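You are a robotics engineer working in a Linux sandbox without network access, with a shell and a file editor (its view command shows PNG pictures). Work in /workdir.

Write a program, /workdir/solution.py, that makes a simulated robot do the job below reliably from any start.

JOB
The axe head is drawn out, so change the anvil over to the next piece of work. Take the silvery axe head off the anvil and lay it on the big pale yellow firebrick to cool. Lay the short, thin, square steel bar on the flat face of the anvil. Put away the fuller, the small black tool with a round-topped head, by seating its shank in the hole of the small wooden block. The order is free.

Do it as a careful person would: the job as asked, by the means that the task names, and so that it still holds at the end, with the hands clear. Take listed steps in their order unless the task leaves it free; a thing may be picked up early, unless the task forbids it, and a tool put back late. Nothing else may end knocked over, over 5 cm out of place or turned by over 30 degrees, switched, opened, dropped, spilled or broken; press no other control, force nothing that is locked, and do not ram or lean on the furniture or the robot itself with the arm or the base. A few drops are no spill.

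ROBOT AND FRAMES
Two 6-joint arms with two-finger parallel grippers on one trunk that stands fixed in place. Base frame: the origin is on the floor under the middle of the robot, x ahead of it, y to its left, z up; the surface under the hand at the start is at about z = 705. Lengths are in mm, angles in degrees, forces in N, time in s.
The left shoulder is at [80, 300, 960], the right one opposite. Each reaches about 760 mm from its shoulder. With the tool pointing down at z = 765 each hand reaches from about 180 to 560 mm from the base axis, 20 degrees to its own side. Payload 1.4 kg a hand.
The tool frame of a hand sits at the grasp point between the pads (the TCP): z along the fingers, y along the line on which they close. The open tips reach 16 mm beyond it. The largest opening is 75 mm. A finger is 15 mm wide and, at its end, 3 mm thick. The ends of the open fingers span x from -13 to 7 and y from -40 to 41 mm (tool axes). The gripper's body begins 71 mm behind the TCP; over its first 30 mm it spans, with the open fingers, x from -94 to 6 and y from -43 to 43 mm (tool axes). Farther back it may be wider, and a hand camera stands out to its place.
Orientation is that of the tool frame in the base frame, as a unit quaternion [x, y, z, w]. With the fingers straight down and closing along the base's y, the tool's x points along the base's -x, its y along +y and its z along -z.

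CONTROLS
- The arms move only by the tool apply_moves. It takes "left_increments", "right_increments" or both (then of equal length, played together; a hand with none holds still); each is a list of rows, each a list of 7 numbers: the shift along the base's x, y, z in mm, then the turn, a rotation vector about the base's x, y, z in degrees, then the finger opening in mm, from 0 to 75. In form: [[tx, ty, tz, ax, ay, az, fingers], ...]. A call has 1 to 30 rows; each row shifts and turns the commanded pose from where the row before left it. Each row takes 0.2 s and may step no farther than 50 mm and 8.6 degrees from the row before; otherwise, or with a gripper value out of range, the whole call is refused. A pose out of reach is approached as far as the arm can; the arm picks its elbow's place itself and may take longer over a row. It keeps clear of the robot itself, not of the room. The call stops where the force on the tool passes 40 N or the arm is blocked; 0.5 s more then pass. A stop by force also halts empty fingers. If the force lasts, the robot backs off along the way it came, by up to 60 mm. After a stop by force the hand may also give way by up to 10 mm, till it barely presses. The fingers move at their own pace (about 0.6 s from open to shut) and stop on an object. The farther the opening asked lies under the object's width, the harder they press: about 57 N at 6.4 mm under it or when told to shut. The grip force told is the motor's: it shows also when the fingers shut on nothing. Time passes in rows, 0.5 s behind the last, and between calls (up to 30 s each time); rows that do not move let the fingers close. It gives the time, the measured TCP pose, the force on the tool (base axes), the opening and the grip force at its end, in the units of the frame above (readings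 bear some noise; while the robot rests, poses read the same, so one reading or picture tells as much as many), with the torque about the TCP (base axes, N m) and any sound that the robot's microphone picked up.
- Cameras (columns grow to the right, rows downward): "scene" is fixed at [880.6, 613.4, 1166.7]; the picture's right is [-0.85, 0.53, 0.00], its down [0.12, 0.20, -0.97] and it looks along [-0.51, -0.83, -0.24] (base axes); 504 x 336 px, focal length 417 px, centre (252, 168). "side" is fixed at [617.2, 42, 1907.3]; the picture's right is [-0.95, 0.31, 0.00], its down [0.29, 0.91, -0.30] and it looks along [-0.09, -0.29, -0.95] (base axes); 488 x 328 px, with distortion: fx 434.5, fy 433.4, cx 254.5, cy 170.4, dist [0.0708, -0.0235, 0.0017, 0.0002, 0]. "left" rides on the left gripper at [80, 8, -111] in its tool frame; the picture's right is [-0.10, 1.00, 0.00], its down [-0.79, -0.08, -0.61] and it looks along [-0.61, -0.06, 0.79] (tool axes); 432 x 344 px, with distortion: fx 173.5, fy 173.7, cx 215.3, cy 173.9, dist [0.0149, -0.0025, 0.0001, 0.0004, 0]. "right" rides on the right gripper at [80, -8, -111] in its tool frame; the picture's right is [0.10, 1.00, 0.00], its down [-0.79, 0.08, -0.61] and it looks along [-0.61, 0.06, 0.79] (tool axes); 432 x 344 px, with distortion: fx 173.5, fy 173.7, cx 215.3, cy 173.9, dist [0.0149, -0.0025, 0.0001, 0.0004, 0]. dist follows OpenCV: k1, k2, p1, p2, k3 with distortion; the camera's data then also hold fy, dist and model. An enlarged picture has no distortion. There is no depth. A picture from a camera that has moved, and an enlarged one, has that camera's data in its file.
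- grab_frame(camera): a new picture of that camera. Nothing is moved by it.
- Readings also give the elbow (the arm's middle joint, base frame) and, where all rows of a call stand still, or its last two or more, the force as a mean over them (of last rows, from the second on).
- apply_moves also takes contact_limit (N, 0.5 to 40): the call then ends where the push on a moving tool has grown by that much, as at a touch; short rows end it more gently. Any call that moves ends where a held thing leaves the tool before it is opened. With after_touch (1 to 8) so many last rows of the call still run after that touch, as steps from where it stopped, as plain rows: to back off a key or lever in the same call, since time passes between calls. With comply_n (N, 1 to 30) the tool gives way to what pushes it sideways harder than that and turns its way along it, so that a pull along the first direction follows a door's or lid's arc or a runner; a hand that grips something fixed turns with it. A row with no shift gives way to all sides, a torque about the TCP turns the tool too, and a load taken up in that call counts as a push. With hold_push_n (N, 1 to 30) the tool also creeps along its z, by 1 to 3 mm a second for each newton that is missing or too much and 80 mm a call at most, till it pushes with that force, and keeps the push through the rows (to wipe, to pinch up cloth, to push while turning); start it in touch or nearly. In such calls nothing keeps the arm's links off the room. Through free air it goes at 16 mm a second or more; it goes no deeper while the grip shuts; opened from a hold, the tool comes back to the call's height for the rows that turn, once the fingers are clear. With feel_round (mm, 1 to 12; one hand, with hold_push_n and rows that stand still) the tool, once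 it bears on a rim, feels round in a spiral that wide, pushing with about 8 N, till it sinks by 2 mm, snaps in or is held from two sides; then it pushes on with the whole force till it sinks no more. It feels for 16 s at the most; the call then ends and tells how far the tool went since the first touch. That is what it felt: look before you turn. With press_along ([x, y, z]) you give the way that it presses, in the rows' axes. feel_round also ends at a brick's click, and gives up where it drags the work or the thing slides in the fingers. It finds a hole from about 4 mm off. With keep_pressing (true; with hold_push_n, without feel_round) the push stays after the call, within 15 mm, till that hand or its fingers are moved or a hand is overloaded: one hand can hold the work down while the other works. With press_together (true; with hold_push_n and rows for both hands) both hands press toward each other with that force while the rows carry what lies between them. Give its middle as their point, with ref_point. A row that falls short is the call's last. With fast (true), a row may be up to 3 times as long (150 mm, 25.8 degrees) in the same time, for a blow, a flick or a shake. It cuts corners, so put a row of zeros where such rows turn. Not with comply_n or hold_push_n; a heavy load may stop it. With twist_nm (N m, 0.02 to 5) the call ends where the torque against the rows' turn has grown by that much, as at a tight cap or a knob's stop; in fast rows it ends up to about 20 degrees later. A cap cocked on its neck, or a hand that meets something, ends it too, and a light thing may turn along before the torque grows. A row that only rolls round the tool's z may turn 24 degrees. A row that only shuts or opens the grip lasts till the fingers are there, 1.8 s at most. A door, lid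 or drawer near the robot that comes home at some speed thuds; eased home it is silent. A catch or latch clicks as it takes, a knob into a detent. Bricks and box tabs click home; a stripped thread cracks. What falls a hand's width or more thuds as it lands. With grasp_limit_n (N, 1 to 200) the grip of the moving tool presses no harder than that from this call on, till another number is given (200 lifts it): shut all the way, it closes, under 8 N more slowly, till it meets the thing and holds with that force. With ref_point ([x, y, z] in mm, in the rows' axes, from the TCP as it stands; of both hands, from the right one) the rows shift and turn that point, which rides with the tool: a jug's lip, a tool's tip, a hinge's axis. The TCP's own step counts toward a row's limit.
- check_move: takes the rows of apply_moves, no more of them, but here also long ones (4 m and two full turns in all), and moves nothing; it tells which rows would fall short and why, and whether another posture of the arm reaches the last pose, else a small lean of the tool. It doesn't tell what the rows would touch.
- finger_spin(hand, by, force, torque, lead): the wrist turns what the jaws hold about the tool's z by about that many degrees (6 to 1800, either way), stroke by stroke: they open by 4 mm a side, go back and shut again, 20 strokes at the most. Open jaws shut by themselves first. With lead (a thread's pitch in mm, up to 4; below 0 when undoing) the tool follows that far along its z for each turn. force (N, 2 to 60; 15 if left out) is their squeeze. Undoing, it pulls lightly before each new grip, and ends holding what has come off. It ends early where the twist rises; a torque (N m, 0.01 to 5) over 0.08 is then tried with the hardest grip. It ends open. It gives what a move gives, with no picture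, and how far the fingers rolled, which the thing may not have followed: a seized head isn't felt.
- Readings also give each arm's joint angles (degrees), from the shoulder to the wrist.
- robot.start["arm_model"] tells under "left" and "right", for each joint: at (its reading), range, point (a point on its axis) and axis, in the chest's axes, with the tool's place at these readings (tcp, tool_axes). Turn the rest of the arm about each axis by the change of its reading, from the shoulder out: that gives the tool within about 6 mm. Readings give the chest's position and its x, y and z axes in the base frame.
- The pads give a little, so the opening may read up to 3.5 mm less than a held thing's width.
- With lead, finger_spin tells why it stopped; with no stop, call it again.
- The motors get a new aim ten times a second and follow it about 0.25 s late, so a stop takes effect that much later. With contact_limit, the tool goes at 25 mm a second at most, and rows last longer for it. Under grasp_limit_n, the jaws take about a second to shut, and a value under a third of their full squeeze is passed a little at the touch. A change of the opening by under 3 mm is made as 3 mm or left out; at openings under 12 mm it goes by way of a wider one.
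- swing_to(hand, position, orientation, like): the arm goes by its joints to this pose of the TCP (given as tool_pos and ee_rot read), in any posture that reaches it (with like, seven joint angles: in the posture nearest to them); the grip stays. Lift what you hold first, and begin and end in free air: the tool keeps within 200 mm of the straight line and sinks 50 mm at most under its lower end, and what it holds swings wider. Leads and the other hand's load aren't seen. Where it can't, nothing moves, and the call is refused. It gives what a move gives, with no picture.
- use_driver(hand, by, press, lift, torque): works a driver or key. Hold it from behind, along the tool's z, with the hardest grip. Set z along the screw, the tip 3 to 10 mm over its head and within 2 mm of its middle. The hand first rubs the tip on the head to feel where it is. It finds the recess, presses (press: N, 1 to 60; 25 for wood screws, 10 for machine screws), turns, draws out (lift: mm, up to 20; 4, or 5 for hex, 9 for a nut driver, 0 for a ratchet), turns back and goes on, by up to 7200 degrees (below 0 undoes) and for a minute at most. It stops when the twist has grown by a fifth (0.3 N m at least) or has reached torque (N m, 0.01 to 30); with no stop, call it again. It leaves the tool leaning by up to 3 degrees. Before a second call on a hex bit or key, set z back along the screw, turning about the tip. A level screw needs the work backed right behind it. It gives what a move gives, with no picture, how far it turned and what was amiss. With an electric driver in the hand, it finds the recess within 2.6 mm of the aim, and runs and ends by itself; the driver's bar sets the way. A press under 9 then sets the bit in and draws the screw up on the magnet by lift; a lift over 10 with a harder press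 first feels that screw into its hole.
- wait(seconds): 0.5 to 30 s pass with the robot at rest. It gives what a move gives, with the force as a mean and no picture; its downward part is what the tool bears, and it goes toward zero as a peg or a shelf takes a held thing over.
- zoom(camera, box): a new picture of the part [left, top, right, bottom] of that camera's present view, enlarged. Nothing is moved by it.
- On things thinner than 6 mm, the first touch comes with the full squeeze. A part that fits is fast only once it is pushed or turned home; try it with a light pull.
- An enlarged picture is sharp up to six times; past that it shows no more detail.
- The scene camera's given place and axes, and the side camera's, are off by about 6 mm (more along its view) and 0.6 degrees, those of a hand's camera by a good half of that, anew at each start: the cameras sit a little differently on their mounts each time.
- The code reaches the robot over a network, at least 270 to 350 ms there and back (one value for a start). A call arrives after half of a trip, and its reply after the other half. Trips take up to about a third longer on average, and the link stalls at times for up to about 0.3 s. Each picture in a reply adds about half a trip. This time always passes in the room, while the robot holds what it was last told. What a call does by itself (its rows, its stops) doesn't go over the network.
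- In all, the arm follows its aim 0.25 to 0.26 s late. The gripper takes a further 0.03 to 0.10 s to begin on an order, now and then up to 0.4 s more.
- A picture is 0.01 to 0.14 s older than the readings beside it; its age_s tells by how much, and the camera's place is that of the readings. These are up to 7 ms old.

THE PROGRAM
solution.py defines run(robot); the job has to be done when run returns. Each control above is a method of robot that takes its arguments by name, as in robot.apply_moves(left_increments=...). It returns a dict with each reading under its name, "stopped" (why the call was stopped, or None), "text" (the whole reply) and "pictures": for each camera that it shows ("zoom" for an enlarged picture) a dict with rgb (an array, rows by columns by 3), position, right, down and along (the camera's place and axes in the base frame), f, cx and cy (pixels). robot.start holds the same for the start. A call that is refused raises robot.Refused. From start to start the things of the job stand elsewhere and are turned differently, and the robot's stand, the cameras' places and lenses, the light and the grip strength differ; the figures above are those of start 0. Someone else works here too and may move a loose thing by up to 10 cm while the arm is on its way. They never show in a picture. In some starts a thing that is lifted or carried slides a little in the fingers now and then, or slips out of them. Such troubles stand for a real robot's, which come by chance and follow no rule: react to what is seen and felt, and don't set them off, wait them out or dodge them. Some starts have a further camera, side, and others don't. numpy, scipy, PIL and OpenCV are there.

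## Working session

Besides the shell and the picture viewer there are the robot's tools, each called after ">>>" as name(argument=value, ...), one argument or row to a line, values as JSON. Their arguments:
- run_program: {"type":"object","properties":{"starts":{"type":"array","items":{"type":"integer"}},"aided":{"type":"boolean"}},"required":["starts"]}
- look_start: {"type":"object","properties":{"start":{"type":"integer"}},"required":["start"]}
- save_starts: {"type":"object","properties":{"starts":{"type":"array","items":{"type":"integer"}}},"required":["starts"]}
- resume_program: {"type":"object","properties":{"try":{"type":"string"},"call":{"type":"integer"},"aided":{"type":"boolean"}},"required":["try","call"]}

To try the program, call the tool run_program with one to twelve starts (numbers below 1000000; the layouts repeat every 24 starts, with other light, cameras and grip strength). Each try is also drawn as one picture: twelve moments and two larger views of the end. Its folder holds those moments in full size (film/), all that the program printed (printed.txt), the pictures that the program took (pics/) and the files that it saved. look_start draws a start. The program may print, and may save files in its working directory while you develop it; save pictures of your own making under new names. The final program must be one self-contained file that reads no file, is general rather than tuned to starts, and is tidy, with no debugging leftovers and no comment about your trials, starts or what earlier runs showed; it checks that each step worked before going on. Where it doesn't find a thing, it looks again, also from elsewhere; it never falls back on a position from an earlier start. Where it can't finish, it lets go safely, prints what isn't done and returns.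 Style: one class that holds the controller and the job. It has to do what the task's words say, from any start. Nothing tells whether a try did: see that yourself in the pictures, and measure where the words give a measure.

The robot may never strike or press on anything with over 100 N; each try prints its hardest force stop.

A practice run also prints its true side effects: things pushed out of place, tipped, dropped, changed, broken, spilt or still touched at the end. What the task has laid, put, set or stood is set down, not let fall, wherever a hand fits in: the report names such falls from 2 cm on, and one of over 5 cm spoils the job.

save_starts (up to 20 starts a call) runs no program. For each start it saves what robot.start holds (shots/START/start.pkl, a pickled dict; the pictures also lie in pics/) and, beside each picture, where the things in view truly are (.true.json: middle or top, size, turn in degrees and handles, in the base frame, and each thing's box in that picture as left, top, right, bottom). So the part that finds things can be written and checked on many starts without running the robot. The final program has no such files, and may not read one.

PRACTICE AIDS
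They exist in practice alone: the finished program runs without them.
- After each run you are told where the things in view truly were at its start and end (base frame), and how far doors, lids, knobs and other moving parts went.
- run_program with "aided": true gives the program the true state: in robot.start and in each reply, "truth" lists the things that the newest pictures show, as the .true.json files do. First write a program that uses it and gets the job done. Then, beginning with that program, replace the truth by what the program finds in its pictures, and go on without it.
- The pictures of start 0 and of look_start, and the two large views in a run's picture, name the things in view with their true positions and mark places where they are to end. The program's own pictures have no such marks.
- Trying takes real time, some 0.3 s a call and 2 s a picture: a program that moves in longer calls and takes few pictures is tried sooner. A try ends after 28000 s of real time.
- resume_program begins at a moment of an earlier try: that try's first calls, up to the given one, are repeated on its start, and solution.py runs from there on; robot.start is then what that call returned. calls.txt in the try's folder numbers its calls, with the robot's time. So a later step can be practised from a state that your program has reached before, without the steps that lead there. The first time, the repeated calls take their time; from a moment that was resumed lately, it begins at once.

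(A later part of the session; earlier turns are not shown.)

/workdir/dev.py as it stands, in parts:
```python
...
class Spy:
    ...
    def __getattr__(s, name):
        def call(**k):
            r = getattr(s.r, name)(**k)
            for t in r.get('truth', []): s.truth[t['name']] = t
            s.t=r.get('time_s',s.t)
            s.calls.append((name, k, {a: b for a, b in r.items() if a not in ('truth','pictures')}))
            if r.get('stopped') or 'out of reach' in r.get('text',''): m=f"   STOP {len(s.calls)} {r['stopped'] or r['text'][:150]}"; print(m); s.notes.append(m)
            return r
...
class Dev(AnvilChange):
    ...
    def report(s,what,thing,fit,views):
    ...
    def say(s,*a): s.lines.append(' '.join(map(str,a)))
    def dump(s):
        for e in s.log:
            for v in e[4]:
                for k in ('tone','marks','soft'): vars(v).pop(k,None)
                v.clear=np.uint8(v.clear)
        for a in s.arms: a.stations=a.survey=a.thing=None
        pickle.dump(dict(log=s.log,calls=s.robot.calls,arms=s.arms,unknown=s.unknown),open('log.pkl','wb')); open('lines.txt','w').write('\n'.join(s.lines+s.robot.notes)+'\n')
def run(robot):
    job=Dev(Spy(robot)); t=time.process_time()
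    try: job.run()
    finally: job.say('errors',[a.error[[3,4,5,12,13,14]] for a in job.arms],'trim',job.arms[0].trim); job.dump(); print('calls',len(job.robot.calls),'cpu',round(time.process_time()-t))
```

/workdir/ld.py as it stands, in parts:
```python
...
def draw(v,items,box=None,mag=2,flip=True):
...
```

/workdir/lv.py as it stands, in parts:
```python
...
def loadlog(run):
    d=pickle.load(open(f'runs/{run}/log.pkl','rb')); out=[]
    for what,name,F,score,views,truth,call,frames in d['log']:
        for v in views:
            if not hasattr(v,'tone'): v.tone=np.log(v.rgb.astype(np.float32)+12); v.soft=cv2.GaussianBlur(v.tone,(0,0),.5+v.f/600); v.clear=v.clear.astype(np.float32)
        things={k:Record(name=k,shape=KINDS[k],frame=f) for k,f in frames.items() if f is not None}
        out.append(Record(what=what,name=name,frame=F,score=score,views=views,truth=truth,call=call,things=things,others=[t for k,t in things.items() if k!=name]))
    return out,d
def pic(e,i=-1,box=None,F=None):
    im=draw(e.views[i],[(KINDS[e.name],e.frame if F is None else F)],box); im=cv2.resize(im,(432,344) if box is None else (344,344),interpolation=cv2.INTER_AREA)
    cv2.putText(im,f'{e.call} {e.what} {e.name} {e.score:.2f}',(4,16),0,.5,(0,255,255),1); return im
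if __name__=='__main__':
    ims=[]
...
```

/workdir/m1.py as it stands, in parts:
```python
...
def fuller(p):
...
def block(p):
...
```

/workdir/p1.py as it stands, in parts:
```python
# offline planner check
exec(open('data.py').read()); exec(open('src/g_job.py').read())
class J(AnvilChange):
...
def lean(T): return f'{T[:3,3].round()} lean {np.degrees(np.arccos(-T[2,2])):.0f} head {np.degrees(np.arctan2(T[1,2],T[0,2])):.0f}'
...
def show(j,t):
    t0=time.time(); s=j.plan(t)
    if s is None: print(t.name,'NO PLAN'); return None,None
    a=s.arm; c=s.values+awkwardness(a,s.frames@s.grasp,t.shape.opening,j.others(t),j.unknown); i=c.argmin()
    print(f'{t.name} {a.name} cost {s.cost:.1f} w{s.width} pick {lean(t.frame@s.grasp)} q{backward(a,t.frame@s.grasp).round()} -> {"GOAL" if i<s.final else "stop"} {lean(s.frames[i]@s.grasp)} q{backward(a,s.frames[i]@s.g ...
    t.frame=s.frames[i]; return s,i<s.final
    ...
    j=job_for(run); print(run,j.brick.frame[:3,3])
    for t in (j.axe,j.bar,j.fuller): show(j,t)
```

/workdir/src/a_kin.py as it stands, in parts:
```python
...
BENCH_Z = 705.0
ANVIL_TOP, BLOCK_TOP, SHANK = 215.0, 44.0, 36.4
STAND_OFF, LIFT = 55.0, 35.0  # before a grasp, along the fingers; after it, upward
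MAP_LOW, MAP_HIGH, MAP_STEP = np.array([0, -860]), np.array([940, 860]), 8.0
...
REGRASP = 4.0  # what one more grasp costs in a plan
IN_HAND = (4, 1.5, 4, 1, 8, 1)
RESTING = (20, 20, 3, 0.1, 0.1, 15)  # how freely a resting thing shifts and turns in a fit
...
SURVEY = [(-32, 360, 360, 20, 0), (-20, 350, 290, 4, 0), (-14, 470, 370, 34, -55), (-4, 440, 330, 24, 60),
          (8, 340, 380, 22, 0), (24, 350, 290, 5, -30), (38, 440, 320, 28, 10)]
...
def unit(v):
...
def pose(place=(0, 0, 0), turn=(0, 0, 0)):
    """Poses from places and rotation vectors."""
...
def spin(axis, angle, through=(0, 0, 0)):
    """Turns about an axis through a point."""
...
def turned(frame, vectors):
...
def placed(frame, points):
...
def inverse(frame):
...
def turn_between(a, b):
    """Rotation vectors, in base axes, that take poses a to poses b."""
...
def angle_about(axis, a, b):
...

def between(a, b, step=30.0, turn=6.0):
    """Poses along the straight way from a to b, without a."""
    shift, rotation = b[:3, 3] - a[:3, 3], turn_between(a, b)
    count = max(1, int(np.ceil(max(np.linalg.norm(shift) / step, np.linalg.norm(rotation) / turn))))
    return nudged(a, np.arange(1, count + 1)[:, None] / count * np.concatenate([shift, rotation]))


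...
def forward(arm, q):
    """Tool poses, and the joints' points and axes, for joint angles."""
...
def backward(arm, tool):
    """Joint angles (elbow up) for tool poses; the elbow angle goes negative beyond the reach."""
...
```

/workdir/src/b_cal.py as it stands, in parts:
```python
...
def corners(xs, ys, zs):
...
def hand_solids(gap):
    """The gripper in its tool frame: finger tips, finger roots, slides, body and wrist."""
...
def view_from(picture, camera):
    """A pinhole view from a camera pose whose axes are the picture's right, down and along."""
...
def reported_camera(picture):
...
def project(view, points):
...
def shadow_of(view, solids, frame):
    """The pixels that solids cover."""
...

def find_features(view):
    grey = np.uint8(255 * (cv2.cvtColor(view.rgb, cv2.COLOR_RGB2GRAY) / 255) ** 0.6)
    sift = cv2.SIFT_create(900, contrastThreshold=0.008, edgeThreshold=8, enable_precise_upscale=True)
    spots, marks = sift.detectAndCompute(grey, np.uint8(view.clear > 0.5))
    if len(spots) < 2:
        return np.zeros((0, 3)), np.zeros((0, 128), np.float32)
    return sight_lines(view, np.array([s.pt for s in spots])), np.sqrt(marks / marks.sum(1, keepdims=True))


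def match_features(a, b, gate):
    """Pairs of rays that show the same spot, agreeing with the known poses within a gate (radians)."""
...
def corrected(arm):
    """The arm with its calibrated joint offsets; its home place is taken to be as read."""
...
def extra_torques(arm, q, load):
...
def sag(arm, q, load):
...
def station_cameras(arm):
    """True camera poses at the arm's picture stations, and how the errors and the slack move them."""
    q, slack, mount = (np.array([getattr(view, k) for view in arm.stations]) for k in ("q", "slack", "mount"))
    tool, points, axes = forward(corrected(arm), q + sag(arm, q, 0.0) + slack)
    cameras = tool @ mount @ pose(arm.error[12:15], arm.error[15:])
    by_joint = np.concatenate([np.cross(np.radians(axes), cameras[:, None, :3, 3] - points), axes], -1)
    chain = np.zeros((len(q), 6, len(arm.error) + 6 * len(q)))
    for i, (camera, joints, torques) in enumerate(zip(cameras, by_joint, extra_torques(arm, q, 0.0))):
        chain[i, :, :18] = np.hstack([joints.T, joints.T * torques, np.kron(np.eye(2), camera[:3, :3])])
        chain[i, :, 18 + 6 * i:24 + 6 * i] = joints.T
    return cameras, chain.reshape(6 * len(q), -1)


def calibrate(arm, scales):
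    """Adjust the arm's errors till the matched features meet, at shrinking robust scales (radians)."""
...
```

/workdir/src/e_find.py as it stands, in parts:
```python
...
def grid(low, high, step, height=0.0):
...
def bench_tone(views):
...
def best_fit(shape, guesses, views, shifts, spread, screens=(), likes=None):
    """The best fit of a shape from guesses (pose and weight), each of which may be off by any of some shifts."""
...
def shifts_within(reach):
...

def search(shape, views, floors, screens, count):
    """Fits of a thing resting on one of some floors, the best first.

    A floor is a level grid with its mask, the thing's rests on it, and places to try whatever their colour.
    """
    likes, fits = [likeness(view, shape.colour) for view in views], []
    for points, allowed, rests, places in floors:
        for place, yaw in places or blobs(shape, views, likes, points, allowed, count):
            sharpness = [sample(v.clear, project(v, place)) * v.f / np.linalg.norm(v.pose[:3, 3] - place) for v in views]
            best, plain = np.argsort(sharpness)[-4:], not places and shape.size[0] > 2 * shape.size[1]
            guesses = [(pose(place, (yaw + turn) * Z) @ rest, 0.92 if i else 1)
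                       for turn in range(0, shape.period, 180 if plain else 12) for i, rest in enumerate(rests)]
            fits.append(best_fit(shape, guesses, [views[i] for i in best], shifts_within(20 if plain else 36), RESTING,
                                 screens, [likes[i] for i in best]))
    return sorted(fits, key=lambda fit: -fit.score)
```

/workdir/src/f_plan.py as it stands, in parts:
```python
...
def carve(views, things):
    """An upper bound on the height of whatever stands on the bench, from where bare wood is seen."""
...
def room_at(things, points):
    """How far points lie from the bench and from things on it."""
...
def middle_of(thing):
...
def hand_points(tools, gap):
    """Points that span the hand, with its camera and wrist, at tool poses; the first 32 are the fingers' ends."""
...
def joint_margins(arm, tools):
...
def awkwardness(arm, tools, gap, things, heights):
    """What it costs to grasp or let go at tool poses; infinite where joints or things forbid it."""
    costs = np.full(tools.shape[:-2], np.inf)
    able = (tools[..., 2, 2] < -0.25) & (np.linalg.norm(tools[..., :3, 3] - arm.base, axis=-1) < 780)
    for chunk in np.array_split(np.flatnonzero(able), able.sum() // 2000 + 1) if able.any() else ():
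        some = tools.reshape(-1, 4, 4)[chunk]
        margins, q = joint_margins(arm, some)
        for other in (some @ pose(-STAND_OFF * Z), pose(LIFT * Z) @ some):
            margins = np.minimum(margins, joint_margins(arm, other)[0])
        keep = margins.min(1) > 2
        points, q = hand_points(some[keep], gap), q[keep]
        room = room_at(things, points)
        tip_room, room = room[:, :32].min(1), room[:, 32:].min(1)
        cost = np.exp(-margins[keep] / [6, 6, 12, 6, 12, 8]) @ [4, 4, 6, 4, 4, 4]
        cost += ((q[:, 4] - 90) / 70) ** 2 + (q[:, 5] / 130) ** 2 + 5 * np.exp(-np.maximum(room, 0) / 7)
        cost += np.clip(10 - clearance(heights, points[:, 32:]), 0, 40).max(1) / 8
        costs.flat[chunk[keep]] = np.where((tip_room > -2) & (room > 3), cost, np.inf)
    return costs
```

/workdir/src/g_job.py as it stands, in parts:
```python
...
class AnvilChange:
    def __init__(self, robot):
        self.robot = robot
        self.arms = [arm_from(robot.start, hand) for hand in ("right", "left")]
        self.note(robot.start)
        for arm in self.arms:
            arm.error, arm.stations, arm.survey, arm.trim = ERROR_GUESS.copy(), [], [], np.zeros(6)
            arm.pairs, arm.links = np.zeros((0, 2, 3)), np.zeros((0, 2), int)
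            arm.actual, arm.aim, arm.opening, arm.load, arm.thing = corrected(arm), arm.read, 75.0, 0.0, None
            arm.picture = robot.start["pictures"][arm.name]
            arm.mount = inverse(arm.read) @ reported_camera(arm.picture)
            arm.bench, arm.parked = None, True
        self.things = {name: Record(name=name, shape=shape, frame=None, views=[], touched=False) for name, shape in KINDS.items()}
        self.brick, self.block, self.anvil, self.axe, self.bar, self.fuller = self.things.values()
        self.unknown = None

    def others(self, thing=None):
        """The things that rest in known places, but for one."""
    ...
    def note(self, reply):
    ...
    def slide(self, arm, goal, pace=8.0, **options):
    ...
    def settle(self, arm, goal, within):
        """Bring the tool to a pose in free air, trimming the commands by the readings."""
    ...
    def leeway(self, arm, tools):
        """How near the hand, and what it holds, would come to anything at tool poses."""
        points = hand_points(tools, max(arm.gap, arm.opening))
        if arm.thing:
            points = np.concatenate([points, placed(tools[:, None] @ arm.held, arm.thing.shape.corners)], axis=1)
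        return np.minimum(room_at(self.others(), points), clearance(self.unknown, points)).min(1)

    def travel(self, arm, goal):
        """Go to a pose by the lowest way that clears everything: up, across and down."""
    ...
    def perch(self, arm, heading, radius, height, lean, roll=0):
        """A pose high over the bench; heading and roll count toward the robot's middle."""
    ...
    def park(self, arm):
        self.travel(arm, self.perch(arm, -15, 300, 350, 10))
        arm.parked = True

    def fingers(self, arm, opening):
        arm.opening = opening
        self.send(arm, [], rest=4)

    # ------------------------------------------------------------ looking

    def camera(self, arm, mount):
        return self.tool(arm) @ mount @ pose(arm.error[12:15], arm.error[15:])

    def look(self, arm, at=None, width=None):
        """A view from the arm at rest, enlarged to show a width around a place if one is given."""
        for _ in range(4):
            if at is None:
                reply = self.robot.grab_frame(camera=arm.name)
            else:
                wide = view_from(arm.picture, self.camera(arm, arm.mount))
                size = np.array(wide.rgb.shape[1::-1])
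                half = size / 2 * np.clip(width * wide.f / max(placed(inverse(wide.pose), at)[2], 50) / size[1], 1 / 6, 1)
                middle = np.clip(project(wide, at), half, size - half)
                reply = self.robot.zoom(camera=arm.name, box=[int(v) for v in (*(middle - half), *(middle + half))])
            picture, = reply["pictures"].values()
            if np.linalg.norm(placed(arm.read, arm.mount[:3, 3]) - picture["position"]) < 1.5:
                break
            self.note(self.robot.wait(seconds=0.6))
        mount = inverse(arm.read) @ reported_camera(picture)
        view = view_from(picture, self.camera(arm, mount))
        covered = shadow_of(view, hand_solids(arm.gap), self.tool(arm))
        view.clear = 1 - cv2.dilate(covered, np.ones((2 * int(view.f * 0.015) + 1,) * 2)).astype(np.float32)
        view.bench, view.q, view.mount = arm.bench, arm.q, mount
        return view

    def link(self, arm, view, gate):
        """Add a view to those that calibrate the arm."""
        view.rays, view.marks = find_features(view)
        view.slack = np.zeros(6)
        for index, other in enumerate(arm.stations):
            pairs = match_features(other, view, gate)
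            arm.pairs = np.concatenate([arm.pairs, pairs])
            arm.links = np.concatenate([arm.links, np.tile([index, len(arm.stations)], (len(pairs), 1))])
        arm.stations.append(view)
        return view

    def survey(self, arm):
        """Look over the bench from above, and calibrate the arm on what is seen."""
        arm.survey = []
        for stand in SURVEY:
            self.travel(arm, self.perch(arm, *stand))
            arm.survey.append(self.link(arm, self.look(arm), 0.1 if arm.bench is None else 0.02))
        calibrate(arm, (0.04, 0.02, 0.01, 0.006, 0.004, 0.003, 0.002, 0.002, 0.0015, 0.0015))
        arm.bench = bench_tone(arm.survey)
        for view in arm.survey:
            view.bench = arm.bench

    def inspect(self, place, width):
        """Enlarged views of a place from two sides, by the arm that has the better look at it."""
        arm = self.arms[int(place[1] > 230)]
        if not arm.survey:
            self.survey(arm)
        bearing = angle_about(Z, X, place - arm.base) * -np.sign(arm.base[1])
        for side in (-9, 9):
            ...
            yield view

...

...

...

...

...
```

```bash
cd /workdir && python - <<'E'
p='src/g_job.py'; s=open(p).read()
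head=s[:s.index("    # ------------------------------------------------------------ looking")]
head=head.replace("frame=None, views=[], touched=False)","frame=None, touched=False)")
head=head.replace('''        points = hand_points(tools, max(arm.gap, arm.opening))''','''        points = hand_points(tools, max(arm.gap, arm.opening))''')
tail='''    # ------------------------------------------------------------ looking

    def camera(self, arm, mount):
        return self.tool(arm) @ mount @ pose(arm.error[12:15], arm.error[15:])

    def carried(self, arm):
        """The pose of the held thing."""
        return self.tool(arm) @ arm.held

    def look(self, arm, at=None, width=None):
        """A view from the arm at rest, enlarged to show a width around a place if one is given."""
        for _ in range(4):
            if at is None:
                reply = self.robot.grab_frame(camera=arm.name)
            else:
                wide = view_from(arm.picture, self.camera(arm, arm.mount))
                size = np.array(wide.rgb.shape[1::-1])
                half = size / 2 * np.clip(width * wide.f / max(placed(inverse(wide.pose), at)[2], 50) / size[1], 1 / 6, 1)
                middle = np.clip(project(wide, at), half, size - half)
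                reply = self.robot.zoom(camera=arm.name, box=[int(v) for v in (*(middle - half), *(middle + half))])
            picture, = reply["pictures"].values()
            if np.linalg.norm(placed(arm.read, arm.mount[:3, 3]) - picture["position"]) < 1.5:
                break
            self.note(self.robot.wait(seconds=0.6))
        mount = inverse(arm.read) @ reported_camera(picture)
        view = view_from(picture, self.camera(arm, mount))
        view.clear = view.past_hand = clear_of(view, hand_solids(arm.gap), self.tool(arm))
        if arm.thing:
            view.clear = view.clear * clear_of(view, arm.thing.shape.body, self.carried(arm))
        view.bench, view.q, view.mount, view.load = arm.bench, arm.q, mount, arm.load
        return view

    def link(self, arm, view, gate):
        """Add a view to those that calibrate the arm."""
        view.rays, view.marks = find_features(view)
        view.slack = np.zeros(6)
        for index, other in enumerate(arm.stations):
            pairs = match_features(other, view, gate)
            arm.pairs = np.concatenate([arm.pairs, pairs])
            arm.links = np.concatenate([arm.links, np.tile([index, len(arm.stations)], (len(pairs), 1))])
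        arm.stations.append(view)
        return view

    def survey(self, arm):
        """Look over the bench from above, and calibrate the arm on what is seen."""
        arm.survey = []
        for stand in SURVEY:
            self.travel(arm, self.perch(arm, *stand))
            arm.survey.append(self.link(arm, self.look(arm), 0.1 if arm.bench is None else 0.02))
        calibrate(arm, (0.04, 0.02, 0.01, 0.006, 0.004, 0.003, 0.002, 0.002, 0.0015, 0.0015))
        arm.bench = bench_tone(arm.survey)
        for view in arm.survey:
            view.bench = arm.bench

    def inspect(self, arm, place, width):
        """Enlarged views of a place from two sides."""
        if not arm.survey:
            self.survey(arm)
        bearing = angle_about(Z, X, place - arm.base) * -np.sign(arm.base[1])
        for side in (-9, 9):
            stands = np.array([self.perch(arm, np.clip(bearing + side, -35, 70), *stand)
                               for stand in product(range(280, 500, 25), (270, 320), range(0, 60, 5))])
            local = placed(inverse(stands @ arm.mount), place)
            costs = np.abs(local[:, 1] / np.maximum(local[:, 2], 1) + 0.35) + np.abs(np.linalg.norm(local, axis=1) - 300) / 400
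            margins = joint_margins(arm, stands)[0]
            costs += 9 * ((margins.min(1) < 4) | (margins[:, 2] < 30))
            costs += 9 * (self.leeway(arm, stands) < 45)
            self.travel(arm, stands[costs.argmin()])
            view = self.link(arm, self.look(arm, place, width), 0.015)
            calibrate(arm, (0.004, 0.002, 0.0015))
            yield view

    # ------------------------------------------------------------ finding

    def in_reach(self, points):
        distance = np.min([np.linalg.norm(points - arm.base, axis=-1) for arm in self.arms], axis=0)
        return (distance < 760) & (np.linalg.norm(points[..., :2], axis=-1) > 200)

    def floors(self, thing, near):
        """Where a thing may rest, around a place or anywhere in reach: level grids, their masks and its rests there."""
        points = grid(MAP_LOW, MAP_HIGH, 4.0) if near is None else grid(near - 240, near + 240, 4.0)
        allowed = self.in_reach(points + BENCH_Z * Z) & (near is None or np.linalg.norm((points - near)[..., :2], axis=-1) < 170)
        floors = []
        if thing.touched or thing is not self.axe or near is not None:
            floors.append((points + (BENCH_Z + (ANVIL_TOP if thing is self.anvil else 0)) * Z, allowed, thing.shape.rests, []))
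        for stand in (self.brick, self.anvil) if thing.touched else ():
            top = placed(stand.frame, stand.shape.middle + stand.shape.size[2] / 2 * Z)
            outside = np.abs(placed(inverse(stand.frame), points) - stand.shape.middle) - stand.shape.size / 2
            floors.append((points + top[2] * Z, allowed & (outside[..., :2].max(-1) < 30), thing.shape.rests, []))
        if thing is self.axe:  # it has the anvil's colour, and its eye may hang over the edge
            places = [(placed(self.anvil.frame, (x, y, 0)), 0) for x in range(-160, 90, 55) for y in (-25, 25)]
            floors.append((points, allowed, [pose(-thing.shape.middle * (X + Y))], places))
        return [floor for floor in floors if floor[1].any()]

    def sightings(self, thing, views, near=None):
        """Fits of a thing to some views, the best first."""
        fits = search(thing.shape, views, self.floors(thing, near), self.others(thing), 4)
        if near is not None and thing.frame is not None:
            fits.append(best_fit(thing.shape, [(thing.frame, 1.05)], views, shifts_within(12), RESTING, self.others(thing)))
        for fit in fits:
            fit.middle = placed(fit.frame, thing.shape.middle)
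            if thing is self.axe and fit.middle[2] > BENCH_Z + 150 and abs(fit.frame[:3, 0] @ self.anvil.frame[:3, 0]) > 0.9:
                fit.score *= 0.7  # the anvil's own edges look like an axe head that lies along it
        return sorted((fit for fit in fits if self.in_reach(fit.middle)), key=lambda fit: -fit.score)

    def guesses(self, thing, arms):
        """Places to look for a thing: where it was, then where the surveys show something like it."""
        if thing.frame is not None:
            yield middle_of(thing)
        for arm, afresh in product(arms, (False, True)):
            if afresh:
                self.survey(arm)
            if afresh or arm.survey and not thing.touched:
                yield from (fit.middle for fit in self.sightings(thing, arm.survey)[:3] if fit.score > 0.6 * SURE)

    def find(self, thing, arms):
        """Look closely for a thing with any of some arms; tells whether it was found."""
        for place in self.guesses(thing, arms):
            arm = min(arms, key=lambda arm: np.linalg.norm(place - arm.base) + 300 * (not arm.survey) + 100 * arm.parked)
            views = list(self.inspect(arm, place, 330))
            fits = self.sightings(thing, views, place)
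            for fit in fits[:2]: self.report("find", thing, fit, views)
            if fits and fits[0].score > SURE:
                thing.frame = fits[0].frame
                return True
        return False

    def find_stands(self):
        """Survey till the brick, the block and the anvil are found, and map the bench."""
        stands = (self.brick, self.block, self.anvil)
        for arm in self.arms * 2:
            self.survey(arm)
            for thing in self.things.values():
                if thing.frame is None and (thing in stands or all(t.frame is not None for t in stands)):
                    fits = self.sightings(thing, arm.survey)
                    for fit in fits[:1]: self.report("survey", thing, fit, arm.survey)
                    if fits and fits[0].score > SURE * (1 if thing in stands else 0.75):
                        thing.frame = fits[0].frame
            if all(t.frame is not None for t in stands):
                self.unknown = carve([view for arm in self.arms for view in arm.survey], self.others())
                return True
        return False

    def recognise(self, thing, view, reach):
        """Fit a thing to a close view, within a reach of where it is thought to be; tells whether it is there."""
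        spread = np.array([reach, reach, reach, 0.3, 0.3, reach]) / 3
        fit = best_fit(thing.shape, [(thing.frame, 1)], [view], shifts_across(view, reach), spread, self.others(thing))
        self.report("recognise", thing, fit, [view])
        if fit.score > SURE:
            thing.frame = fit.frame
        return fit.score > SURE

    def refit_held(self, arm, view=None):
        """Measure how the thing sits in the fingers."""
        shape = arm.thing.shape
        view = view or self.look(arm, placed(self.carried(arm), shape.middle), shape.size.max() + 60)
        in_hand = Record(**{**vars(view), "pose": inverse(self.tool(arm)) @ view.pose, "clear": view.past_hand})
        guesses = [(spin(Y, turn) @ arm.held, 1 - abs(turn) / 300) for turn in range(-32, 33, 8)]
        fit = best_fit(shape, guesses, [in_hand], shifts_across(in_hand, 12), IN_HAND)
        self.report("held", arm.thing, Record(frame=self.tool(arm) @ fit.frame, score=fit.score, change=fit.frame @ inverse(arm.held)), [view])
        if fit.score > SURE:
            arm.held = fit.frame

    # ------------------------------------------------------------ planning

    def goals(self, thing):
        """The poses in which a thing may be let go for good, and what each costs."""
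        if thing is self.axe:
            top = self.brick.frame @ pose(self.brick.shape.size[2] * Z)
            goals = [(top @ spin(Z, yaw + end) @ pose(along * X) @ rest, abs(yaw) / 15 + abs(along) / 25)
                     for end, yaw, along, rest in product((0, 180), range(-20, 21, 10), (-24, -12, 0, 12, 24), thing.shape.rests)]
        elif thing is self.bar:
            goals = [(self.anvil.frame @ pose(across * Y + (6 + 38 * np.tan(np.radians(abs(tilt)))) * Z, yaw * Z) @ spin(Y, tilt),
                      (tilt / 7) ** 2 / 2 + abs(across) / 12)
                     for yaw, tilt, across in product(range(0, 360, 10), range(-15, 16, 3), (-10, 0, 10))]
        else:
            goals = [(self.block.frame @ pose((BLOCK_TOP - SHANK + short) * Z, yaw * Z), short / 8)
                     for yaw, short in product(range(0, 360, 90), (0, 4, 8, 12))]
        return map(np.array, zip(*goals))

    def stops(self, thing):
        """Poses on free spots of the bench where a thing may be laid down for a new grip, and their costs."""
        points = grid(MAP_LOW, MAP_HIGH, MAP_STEP, BENCH_Z)
        free = (room_at(self.others(thing), points + 10 * Z) > 8) & (self.unknown < BENCH_Z + 12)
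        room = np.minimum(ndimage.distance_transform_edt(free) * MAP_STEP, 80 + thing.shape.size[0] / 2)
        spots = [points.reshape(-1, 3)[np.argmax(4 * room - np.linalg.norm(points - [x, y, BENCH_Z], axis=-1))]
                 for x, y in ((400, 0), (380, -150))]
        rests = thing.shape.rests[:4]
        stops = [(pose(spot, yaw * Z) @ rest @ spin(Z, flip), 2.0 * (thing is self.fuller and i == 0))
                 for spot, yaw, (i, rest), flip in product(spots, range(0, 360, 30), enumerate(rests), (0, 180))]
        return map(np.array, zip(*stops))

    def goal_costs(self, arm, thing, grasps):
        """The goals, and what each costs with each grasp; the fuller's shank has to be seen well from above."""
        goals, extras = self.goals(thing)
        costs = extras[:, None] + self.strain(arm, thing, goals[:, None] @ grasps)
        if thing is self.fuller:
            elevation = np.degrees(np.arcsin(unit(placed(grasps, arm.mount[:3, 3]))[:, 2]))
            costs += np.minimum(((elevation - 48) / 20) ** 2, 6)
        return goals, costs

    def strain(self, arm, thing, tools):
        return awkwardness(arm, tools, thing.shape.opening, self.others(thing), self.unknown)

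    def plan(self, thing):
        """The arm and grasp of the cheapest way to a goal, and what the way on from each stop costs."""
        shape, (stops, extras) = thing.shape, self.stops(thing)
        effort = REGRASP + shape.costs + np.array([[0 if arm.survey else 2] for arm in self.arms])
        picks = effort + [self.strain(arm, thing, thing.frame @ shape.grasps) for arm in self.arms]
        direct = best = np.array([self.goal_costs(arm, thing, shape.grasps)[1].min(0) for arm in self.arms])
        onward = np.full(len(stops), np.inf)
        if (picks + direct).min() > 2 * REGRASP + 2:
            via = np.array([self.strain(arm, thing, stops[:, None] @ shape.grasps) for arm in self.arms])
            for _ in range(3):
                onward = extras + (via + (effort + best)[:, None]).min((0, 2))
                best = np.minimum(direct, (via + onward[:, None]).min(1))
        hand, grasp = np.unravel_index((picks + best).argmin(), picks.shape)
        if np.isinf((picks + best)[hand, grasp]):
            return None
        return Record(arm=self.arms[hand], grasp=shape.grasps[grasp], width=shape.widths[grasp], cost=(picks + best).min(),
                      stops=stops, onward=np.minimum(onward, 50 + extras))

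    def destination(self, step, aside):
        """The cheapest pose in which the held thing can be let go, and whether that is a goal or a stop."""
        arm, grasp = step.arm, inverse(step.arm.held)
        goals, costs = self.goal_costs(arm, arm.thing, grasp[None])
        frames = np.concatenate([goals, step.stops])
        costs = np.concatenate([costs[:, 0] + 100 * aside, step.onward + self.strain(arm, arm.thing, step.stops @ grasp)])
        costs += np.linalg.norm(turn_between(self.carried(arm), frames), axis=1) / 90
        costs += np.linalg.norm((self.carried(arm) - frames)[:, :2, 3], axis=1) / 400
        self.report("goal", arm.thing, Record(frame=frames[costs.argmin()], score=costs.min()), [])
        return frames[costs.argmin()], costs.argmin() < len(goals)

    # ------------------------------------------------------------ handling

    def let_go(self, arm, opening):
        """Open the fingers without a jerk and draw them back."""
        arm.thing, arm.load = None, 0.0
        self.slide(arm, self.tool(arm))
        self.fingers(arm, opening)
        self.slide(arm, backed_off(self.tool(arm)), 10)

    def pick(self, thing, step, trusted):
        """Grasp and lift a thing that a close look shows, or that is trusted to be there."""
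        arm, shape = step.arm, thing.shape
        if not arm.survey:
            self.survey(arm)
        arm.opening, stand_off = shape.opening, backed_off(thing.frame @ step.grasp)
        if not (self.travel(arm, stand_off) and self.settle(arm, stand_off, 4)):
            return
        if not (self.recognise(thing, self.look(arm, middle_of(thing), shape.size.max() + 70), 12) or trusted):
            return
        grasp, thing.touched = thing.frame @ step.grasp, True
        self.slide(arm, grasp @ pose(-22 * Z))
        self.slide(arm, pose(-4 * (thing is self.bar) * Z) @ grasp, shake=True)
        self.report("grasp", thing, Record(frame=self.tool(arm) @ inverse(step.grasp), score=0), [])
        arm.held = inverse(step.grasp)
        arm.held[[0, 2], 3] = (inverse(self.tool(arm)) @ thing.frame)[[0, 2], 3]
        self.fingers(arm, 0)
        if abs(arm.gap - step.width) > 0.3 * step.width + 2:
            return self.let_go(arm, shape.opening)
        arm.thing, thing.frame = thing, None
        self.slide(arm, self.tool(arm), load=shape.kg)
        self.slide(arm, pose(LIFT * Z) @ self.tool(arm), 6)

    def holds(self, arm):
        """Whether the thing is still in the hand; one that has slipped out is thought to lie below it."""
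        thing = arm.thing
        if thing and arm.gap < 4:
            thing.frame, drops = self.carried(arm), np.arange(0, 500, 5)[:, None] * Z
            thing.frame[:3, 3] -= drops[np.argmax(room_at(self.others(thing), middle_of(thing) - drops) < 15)]
            self.let_go(arm, thing.shape.opening)
        return arm.thing is not None

    def carry(self, arm, frame, within=None):
        """Bring the held thing to a pose in free air; tells whether it got there."""
        goal = frame @ inverse(arm.held)
        return self.travel(arm, goal) and (within is None or self.settle(arm, goal, within)) and arm.gap >= 4

    def put(self, step):
        """Set the held thing down at a goal, or else at a stop, and let it go."""
        arm, thing = step.arm, step.arm.thing
        stand = {"axe": self.brick, "fuller": self.block}.get(thing.name)
        for attempt in range(7):
            if not self.holds(arm):
                return
            self.refit_held(arm)
            goal, final = self.destination(step, attempt > 3)
            if not self.carry(arm, pose(OVERLOOK * Z) @ goal):
                continue
            if final and stand and not self.recognise(stand, self.look(arm, middle_of(stand), stand.shape.size[0] + 90), 12):
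                stand.touched = self.find(stand, [arm]) and False
                if attempt < 2:
                    continue
            self.refit_held(arm)
            goal, final = self.destination(step, attempt > 3)
            if (self.seat if final and thing is self.fuller else self.lay)(arm, goal):
                break
        if self.holds(arm):
            self.slide(arm, pose(-6 * Z) @ self.tool(arm), 3, load=0.0)
            thing.frame = self.carried(arm)
            self.report("laid", thing, Record(frame=thing.frame, score=0), [])
            self.let_go(arm, thing.shape.opening)

    def lay(self, arm, goal):
        """Lower the held thing till the arm is felt to stay behind; tells whether it rests."""
        if self.carry(arm, pose(22 * Z) @ goal, 3):
            for depth in range(8, 60, 8):
                aim = pose(-depth * Z) @ goal @ inverse(arm.held)
                moved = self.slide(arm, aim, 3, shake=True)
                self.say("   lag", depth, (self.tool(arm) - aim)[:3, 3])
                if not moved or (self.tool(arm) - aim)[2, 3] > 4:
                    return True
        return False

    def sight_shank(self, arm):
        """Where the end of the fuller's shank is seen to be, in the block's frame, and the line of sight to it."""
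        view = self.look(arm, placed(self.block.frame, (BLOCK_TOP + 10) * Z), 130)
        self.refit_held(arm, view)
        view.clear = view.past_hand * clear_of(view, self.fuller.shape.body, self.carried(arm))
        self.recognise(self.block, view, 4)
        end, eye = placed(inverse(self.block.frame), np.array([self.carried(arm)[:3, 3], view.pose[:3, 3]]))
        self.say("   end", end, "elevation", np.degrees(np.arcsin(unit(eye - end)[2])).round())
        return end, unit(end - eye)

    def seat(self, arm, goal):
        """Line the shank up with the hole by sight and lower it in; tells whether it went in."""
        seated = inverse(self.block.frame) @ goal
        offset = np.zeros(3)  # what one eye misjudges along its line of sight

        def over_hole(height):
            return self.block.frame @ pose((BLOCK_TOP + height - seated[2, 3]) * Z - offset) @ seated @ inverse(arm.held)

        if not self.carry(arm, over_hole(14) @ arm.held, 3):
            return False
        for _ in range(5):
            for _ in range(4):
                end = self.sight_shank(arm)[0] + offset
                if np.hypot(*end[:2]) < 0.8 and end[2] < BLOCK_TOP + 9:
                    break
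                if not self.settle(arm, over_hole(6), 0.7):
                    return False
            self.slide(arm, over_hole(-14), 2, shake=True)
            if arm.gap < 4:
                return False
            self.say("   depth", placed(inverse(self.block.frame), self.carried(arm)[:3, 3]) + offset)
            if (self.tool(arm) - over_hole(-14))[2, 3] < 6:
                self.slide(arm, over_hole(seated[2, 3] - BLOCK_TOP), 4, shake=True)
                self.say("   seated", placed(inverse(self.block.frame), self.carried(arm)[:3, 3]) + offset)
                return True
            end, sight = self.sight_shank(arm)
            offset = sight * np.clip((BLOCK_TOP - end[2]) / sight[2], -7, 7)
            self.slide(arm, pose(12 * Z) @ self.tool(arm), 4)
        return False

    # ------------------------------------------------------------ the job

    def in_place(self, thing):
        if thing is self.fuller:
            seat = placed(inverse(self.block.frame), thing.frame[:3, 3]) - (BLOCK_TOP - SHANK) * Z
            return np.abs(seat).max() < 9 and thing.frame[2, 2] > 0.98
        stand, leeway = (self.brick, (45, 25)) if thing is self.axe else (self.anvil, (55, 22))
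        local = placed(inverse(stand.frame), middle_of(thing))
        return (np.abs(local[:2]) < leeway).all() and 0 < local[2] - stand.shape.corners[:, 2].max() < 25

    def shift(self, thing):
        """Bring a thing to its place; tells whether it is seen there."""
        before = None
        for _ in range(10):
            if not self.find(thing, self.arms):
                return False
            if self.in_place(thing):
                return True
            step = self.plan(thing)
            if step is None:
                return False
            self.report("plan " + step.arm.name, thing, Record(frame=thing.frame @ step.grasp, score=step.cost), [])
            trusted, before = before is not None and np.linalg.norm(middle_of(thing) - before) < 10, middle_of(thing)
            self.pick(thing, step, trusted)
            if self.holds(step.arm):
                self.put(step)
        return False

    def run(self):
        if self.find_stands():
            for thing in (self.axe, self.bar, self.fuller):
                print(thing.name, self.shift(thing))
        for arm in self.arms:
            if not arm.parked:
                self.park(arm)
'''
tail=tail.replace("                stand.touched = self.find(stand, [arm]) and False\n","                self.find(stand, [arm])\n")
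open(p,'w').write(head+tail)

p='src/a_kin.py'; s=open(p).read()
s=s.replace("STAND_OFF, LIFT = 55.0, 35.0  # before a grasp, along the fingers; after it, upward","STAND_OFF, LIFT, OVERLOOK = 55.0, 35.0, 90.0  # back from a grasp, up from it, and up from a goal")
s=s.replace("IN_HAND = (4, 1.5, 4, 1, 8, 1)","SURE = 0.4  # the score from which a fit is believed\nIN_HAND = (4, 1.5, 4, 1, 8, 1)")
s=s.replace('''def between(a, b,''','''def backed_off(tool):
    return pose(LIFT * Z) @ tool @ pose(-STAND_OFF * Z)


def between(a, b,''')
open(p,'w').write(s)

p='src/b_cal.py'; s=open(p).read()
s=s.replace('''def find_features(view):''','''def clear_of(view, solids, frame):
    """The pixels that are well clear of solids."""
    return 1 - cv2.dilate(shadow_of(view, solids, frame), np.ones((2 * int(view.f * 0.015) + 1,) * 2)).astype(np.float32)


def find_features(view):''')
s=s.replace('''    q, slack, mount = (np.array([getattr(view, k) for view in arm.stations]) for k in ("q", "slack", "mount"))
    tool, points, axes = forward(corrected(arm), q + sag(arm, q, 0.0) + slack)''','''    q, slack, mount, load = (np.array([getattr(view, k) for view in arm.stations]) for k in ("q", "slack", "mount", "load"))
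    tool, points, axes = forward(corrected(arm), q + sag(arm, q, load) + slack)''')
s=s.replace("zip(cameras, by_joint, extra_torques(arm, q, 0.0))","zip(cameras, by_joint, extra_torques(arm, q, load))")
open(p,'w').write(s)

p='src/e_find.py'; s=open(p).read()
s=s.replace('''def search(shape''','''def shifts_across(view, reach):
    return turned(view.pose, shifts_within(reach))


def search(shape''')
open(p,'w').write(s)

p='src/f_plan.py'; s=open(p).read()
s=s.replace("for other in (some @ pose(-STAND_OFF * Z), pose(LIFT * Z) @ some):","for other in (backed_off(some), pose(LIFT * Z) @ some):")
open(p,'w').write(s)

p='dev.py'; s=open(p).read()
s=s.replace("""m=f"   STOP {len(s.calls)} {r['stopped'] or r['text'][:150]}"; print(m); s.notes.append(m)""","""m=f"   STOP {len(s.calls)} {(r['stopped'] or r['text'][r['text'].find('out of reach')-40:])[:90]!r}"; s.notes.append(m)""")
s=s.replace("v.clear=np.uint8(v.clear)","v.clear=np.uint8(v.clear); v.past_hand=np.uint8(v.past_hand)")
s=s.replace("print('calls',len(job.robot.calls),'cpu',round(time.process_time()-t))","print('calls',len(job.robot.calls),'stops',sum('STOP' in l for l in job.lines),'cpu',round(time.process_time()-t))")
open(p,'w').write(s)
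p='lv.py'; s=open(p).read()
s=s.replace("v.clear=v.clear.astype(np.float32)","v.clear=v.clear.astype(np.float32); v.past_hand=vars(v).get('past_hand',v.clear).astype(np.float32)")
s=s.replace("    im=draw(e.views[i],","    v=Record(**vars(e.views[i]))\n    if e.what=='held': v.clear=v.past_hand\n    im=draw(v,")
open(p,'w').write(s)
p='p1.py'; s=open(p).read()
a=s.index("    a=s.arm; c="); b=s.index("if __name__")
s=s[:a]+'''    a=s.arm; a.held=inverse(s.grasp); a.thing=t; F=t.frame; t.frame=None; a.q=backward(a,F@s.grasp); G,final=j.destination(s,False); a.thing=None
    print(f'{t.name} {a.name} cost {s.cost:.1f} w{s.width} pick {lean(F@s.grasp)} q{backward(a,F@s.grasp).round()} -> {"GOAL" if final else "stop"} {lean(G@s.grasp)} q{backward(a,G@s.grasp).round()} tilt {np.degrees(np.arccos(G[2,2].clip(-1,1))):.0f} {time.time()-t0:.1f}s')
    t.frame=G; return s,final
'''+s[b:]
s=s.replace("    for t in (j.axe,j.bar,j.fuller): show(j,t)","    for t in (j.axe,j.bar,j.fuller):\n        for _ in range(3):\n            if show(j,t)[1] is not False: break")
open(p,'w').write(s)
E
python p1.py; sh mk.sh
```

```text
009_start1 [ 495. -141.  705.]
axe right cost 5.7 w30 pick [ 710. -324.  934.] lean 55 head 11 q[-5. 53. 53. 20. 77. -9.] -> GOAL [ 478. -140.  787.] lean 58 head 45 q[ 13.  34. 132. -40.  63. -18.] tilt 3 0.4s
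bar right cost 7.9 w12 pick [ 580. -453.  722.] lean 30 head -45 q[-14.  62.  72.  19. 105.  28.] -> GOAL [ 679. -331.  947.] lean 45 head -9 q[-2. 53. 44. 38. 95.  5.] tilt 15 0.9s
fuller right cost 7.6 w40 pick [537.  85. 749.] lean 40 head 0 q[ 44.  75.  43.  31. 116.  36.] -> GOAL [ 460. -389.  765.] lean 40 head -45 q[ -6.  32. 125. -10. 114.  32.] tilt 0 0.2s
009_start2 [ 495. -212.  705.]
axe right cost 6.1 w30 pick [ 710. -395.  934.] lean 60 head 11 q[-13.  53.  57.  13.  70. -12.] -> GOAL [ 478. -211.  787.] lean 63 head 45 q[ -0.  35. 136. -45.  51. -25.] tilt 3 0.4s
bar right cost 8.5 w12 pick [ 580. -523.  722.] lean 30 head -45 q[-21.  67.  63.  22. 102.  21.] -> GOAL [ 669. -402.  947.] lean 45 head -9 q[-10.  52.  46.  37.  90.  -0.] tilt 15 0.9s
fuller right cost 5.7 w43 pick [537.  14. 759.] lean 30 head 90 q[ 29.  76.  33.  54.  64. -57.] -> GOAL [ 460. -460.  767.] lean 30 head -45 q[-19.  36. 112.   5. 103.  23.] tilt 0 0.2s
009_start6 [ 495. -141.  705.]
axe right cost 5.7 w30 pick [ 710. -324.  934.] lean 55 head 11 q[-5. 53. 53. 20. 77. -9.] -> GOAL [ 478. -140.  787.] lean 58 head 45 q[ 13.  34. 132. -40.  63. -18.] tilt 3 0.4s
bar right cost 7.9 w12 pick [ 580. -453.  722.] lean 30 head -45 q[-14.  62.  72.  19. 105.  28.] -> GOAL [ 679. -331.  947.] lean 45 head -9 q[-2. 53. 44. 38. 95.  5.] tilt 15 1.0s
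fuller right cost 7.6 w40 pick [537.  85. 749.] lean 40 head 0 q[ 44.  75.  43.  31. 116.  36.] -> GOAL [ 460. -389.  765.] lean 40 head -45 q[ -6.  32. 125. -10. 114.  32.] tilt 0 0.2s
009_start13 [ 495. -141.  705.]
axe right cost 5.7 w30 pick [ 710. -324.  934.] lean 55 head 11 q[-5. 53. 53. 20. 77. -9.] -> GOAL [ 478. -140.  787.] lean 58 head 45 q[ 13.  34. 132. -40.  63. -18.] tilt 3 0.4s
bar right cost 7.9 w12 pick [ 580. -453.  722.] lean 30 head -45 q[-14.  62.  72.  19. 105.  28.] -> GOAL [ 679. -331.  947.] lean 45 head -9 q[-2. 53. 44. 38. 95.  5.] tilt 15 0.9s
fuller right cost 7.6 w40 pick [537.  85. 749.] lean 40 head 0 q[ 44.  75.  43.  31. 116.  36.] -> GOAL [ 460. -389.  765.] lean 40 head -45 q[ -6.  32. 125. -10. 114.  32.] tilt 0 0.2s
009_start14 [ 530. -177.  705.]
axe right cost 6.2 w30 pick [ 746. -359.  934.] lean 65 head 11 q[-9. 58. 50.  8. 72. -9.] -> GOAL [ 513. -176.  787.] lean 68 head 45 q[  4.  41. 130. -53.  53. -18.] tilt 3 0.4s
bar right cost 10.6 w12 pick [ 615. -488.  722.] lean 30 head -45 q[-17.  74.  49.  31. 104.  25.] -> stop [392.  84. 722.] lean 30 head 30 q[ 51.  55.  89.   9. 100.  18.] tilt 0 1.0s
fuller right cost 7.5 w40 pick [573.  49. 749.] lean 40 head 0 q[ 38.  76.  42.  29. 114.  31.] -> GOAL [ 495. -424.  765.] lean 40 head -45 q[-11.  37. 115.  -7. 111.  28.] tilt 0 0.2s
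00:53:11
```

>>> run_program(
  starts=[2,13,14],
  aided=true,
)

```text
start 2: the program ran to its end; ended at 429 s after 126 calls; force stops 0; side effects: none; picture: runs/012_start2/film.png
truly, at the start (base frame, mm): axe head forging middle [712.0, -406.0, 926.0], turned -169.0 degrees; yellow firebrick middle [495.0, -212.0, 737.0], turned -135.0 degrees; short square bar middle [580.0, -523.0, 711.0], turned -45.0 degrees; anvil face top [682.0, -401.0, 920.0], turned -79.0 degrees; bottom fuller middle [537.0, 14.0, 740.0], turned -90.0 degrees; hole in the wooden block top [460.0, -460.0, 714.0], turned -135.0 degrees; forge door middle [166.0, -732.0, 887.0], turned to 0.0 degrees (shut 0.0, open 100.0); lid middle [385.0, -541.0, 781.0], turned -135.0 degrees; cross-pein hammer middle [665.0, 326.0, 721.0], turned -135.0 degrees; borax tub middle [385.0, -541.0, 744.0], turned -135.0 degrees; beeswax tin middle [-99.0, -495.0, 716.0], turned -135.0 degrees; ball-pein hammer middle [154.0, -186.0, 717.0], turned -135.0 degrees; oil tin lid middle [477.0, -668.0, 910.0], turned -135.0 degrees; quench oil tin middle [477.0, -668.0, 800.0], turned -135.0 degrees; wax brush middle [-172.0, -557.0, 711.0], turned -50.0 degrees
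truly, at the end (base frame, mm): axe head forging middle [488.0, -234.0, 781.0], turned -129.0 degrees; yellow firebrick middle [495.0, -212.0, 737.0], turned -135.0 degrees; short square bar middle [580.0, -523.0, 711.0], turned -45.0 degrees; anvil face top [682.0, -401.0, 920.0], turned -79.0 degrees; bottom fuller middle [458.0, -460.0, 749.0], turned 135.0 degrees; hole in the wooden block top [460.0, -460.0, 714.0], turned -135.0 degrees; lid middle [385.0, -541.0, 781.0], turned -135.0 degrees; oil tin lid middle [477.0, -668.0, 910.0], turned -135.0 degrees; borax tub middle [385.0, -541.0, 744.0], turned -135.0 degrees; quench oil tin middle [477.0, -668.0, 800.0], turned -135.0 degrees; cross-pein hammer middle [665.0, 326.0, 721.0], turned -135.0 degrees; forge door middle [166.0, -732.0, 887.0], turned to 0.0 degrees (shut 0.0, open 100.0); ball-pein hammer middle [154.0, -186.0, 717.0], turned -135.0 degrees
truly, parts that move: forge door turns from 0 (shut) to 100 (open) degrees: 0 at the start, 0 to 0 on the way, 0 at the end; vice screw bar turns from 0 (shut) to 200 (open) degrees: 0 at the start, 0 to 0 on the way, 0 at the end; vice jaw slides from 0 (shut) to 80 (open) mm: 0 at the start, 0 to 0 on the way, 0 at the end; calliper leg turns from 0 (shut) to 60 (open) degrees: 0 at the start, 0 to 0 on the way, 0 at the end
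axe True
bar False
fuller True
calls 126 stops 0 cpu 50

start 13: the program ran to its end; ended at 476 s after 130 calls; force stops 0; side effects: none; picture: runs/012_start13/film.png
truly, at the start (base frame, mm): axe head forging middle [712.0, -335.0, 926.0], turned -169.0 degrees; yellow firebrick middle [495.0, -141.0, 737.0], turned -135.0 degrees; short square bar middle [580.0, -453.0, 711.0], turned -45.0 degrees; anvil face top [682.0, -331.0, 920.0], turned -79.0 degrees; bottom fuller middle [537.0, 85.0, 740.0], turned -90.0 degrees; hole in the wooden block top [460.0, -389.0, 714.0], turned -135.0 degrees; lid middle [385.0, -470.0, 781.0], turned -135.0 degrees; borax tub middle [385.0, -470.0, 744.0], turned -135.0 degrees; cross-pein hammer middle [665.0, 396.0, 721.0], turned -135.0 degrees; oil tin lid middle [477.0, -598.0, 910.0], turned -135.0 degrees; quench oil tin middle [477.0, -598.0, 800.0], turned -135.0 degrees; ball-pein hammer middle [154.0, -115.0, 717.0], turned -135.0 degrees; forge door middle [166.0, -661.0, 887.0], turned to 0.0 degrees (shut 0.0, open 100.0)
truly, at the end (base frame, mm): axe head forging middle [501.0, -147.0, 781.0], turned -141.0 degrees; yellow firebrick middle [495.0, -141.0, 737.0], turned -135.0 degrees; short square bar middle [580.0, -453.0, 711.0], turned -45.0 degrees; anvil face top [682.0, -331.0, 920.0], turned -79.0 degrees; bottom fuller middle [461.0, -389.0, 749.0], turned -46.0 degrees; hole in the wooden block top [460.0, -389.0, 714.0], turned -135.0 degrees; cross-pein hammer middle [665.0, 396.0, 721.0], turned -135.0 degrees; lid middle [385.0, -470.0, 781.0], turned -135.0 degrees; oil tin lid middle [477.0, -598.0, 910.0], turned -135.0 degrees; borax tub middle [385.0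, -470.0, 744.0], turned -135.0 degrees; quench oil tin middle [477.0, -598.0, 800.0], turned -135.0 degrees; forge door middle [166.0, -661.0, 887.0], turned to 0.0 degrees (shut 0.0, open 100.0)
truly, parts that move: forge door turns from 0 (shut) to 100 (open) degrees: 0 at the start, 0 to 0 on the way, 0 at the end; calliper leg turns from 0 (shut) to 60 (open) degrees: 0 at the start, 0 to 0 on the way, 0 at the end
axe True
bar False
fuller True
calls 130 stops 0 cpu 53

start 14: the program ran to its end; ended at 1130 s after 326 calls; force stops 7, the hardest at 40 N; side effects: none; picture: runs/012_start14/film.png
truly, at the start (base frame, mm): axe head forging middle [748.0, -370.0, 926.0], turned -169.0 degrees; yellow firebrick middle [530.0, -177.0, 737.0], turned -135.0 degrees; short square bar middle [615.0, -488.0, 711.0], turned -45.0 degrees; anvil face top [717.0, -366.0, 920.0], turned -79.0 degrees; bottom fuller middle [573.0, 49.0, 740.0], turned -90.0 degrees; hole in the wooden block top [495.0, -424.0, 714.0], turned -135.0 degrees; lid middle [421.0, -506.0, 781.0], turned -135.0 degrees; borax tub middle [421.0, -506.0, 744.0], turned -135.0 degrees; cross-pein hammer middle [700.0, 361.0, 721.0], turned -135.0 degrees; ball-pein hammer middle [189.0, -150.0, 717.0], turned -135.0 degrees; oil tin lid middle [513.0, -633.0, 910.0], turned -135.0 degrees; quench oil tin middle [513.0, -633.0, 800.0], turned -135.0 degrees; forge door middle [202.0, -696.0, 887.0], turned to 0.0 degrees (shut 0.0, open 100.0)
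truly, at the end (base frame, mm): axe head forging middle [531.0, -194.0, 781.0], turned -139.0 degrees; yellow firebrick middle [530.0, -177.0, 737.0], turned -135.0 degrees; short square bar middle [615.0, -488.0, 711.0], turned -45.0 degrees; anvil face top [717.0, -366.0, 920.0], turned -79.0 degrees; bottom fuller middle [404.0, -1.0, 725.0], turned -30.0 degrees; hole in the wooden block top [495.0, -424.0, 714.0], turned -135.0 degrees; lid middle [421.0, -506.0, 781.0], turned -135.0 degrees; oil tin lid middle [513.0, -633.0, 910.0], turned -135.0 degrees; borax tub middle [421.0, -506.0, 744.0], turned -135.0 degrees; forge door middle [202.0, -696.0, 887.0], turned to 0.0 degrees (shut 0.0, open 100.0); quench oil tin middle [513.0, -633.0, 800.0], turned -135.0 degrees; cross-pein hammer middle [700.0, 361.0, 721.0], turned -135.0 degrees; ball-pein hammer middle [189.0, -150.0, 717.0], turned -135.0 degrees
truly, parts that move: forge door turns from 0 (shut) to 100 (open) degrees: 0 at the start, 0 to 0 on the way, 0 at the end; vice jaw slides from 0 (shut) to 80 (open) mm: 0 at the start, 0 to 0 on the way, 0 at the end; calliper leg turns from 0 (shut) to 60 (open) degrees: 0 at the start, 0 to 0 on the way, 0 at the end
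axe True
bar False
fuller False
calls 326 stops 12 cpu 161
```

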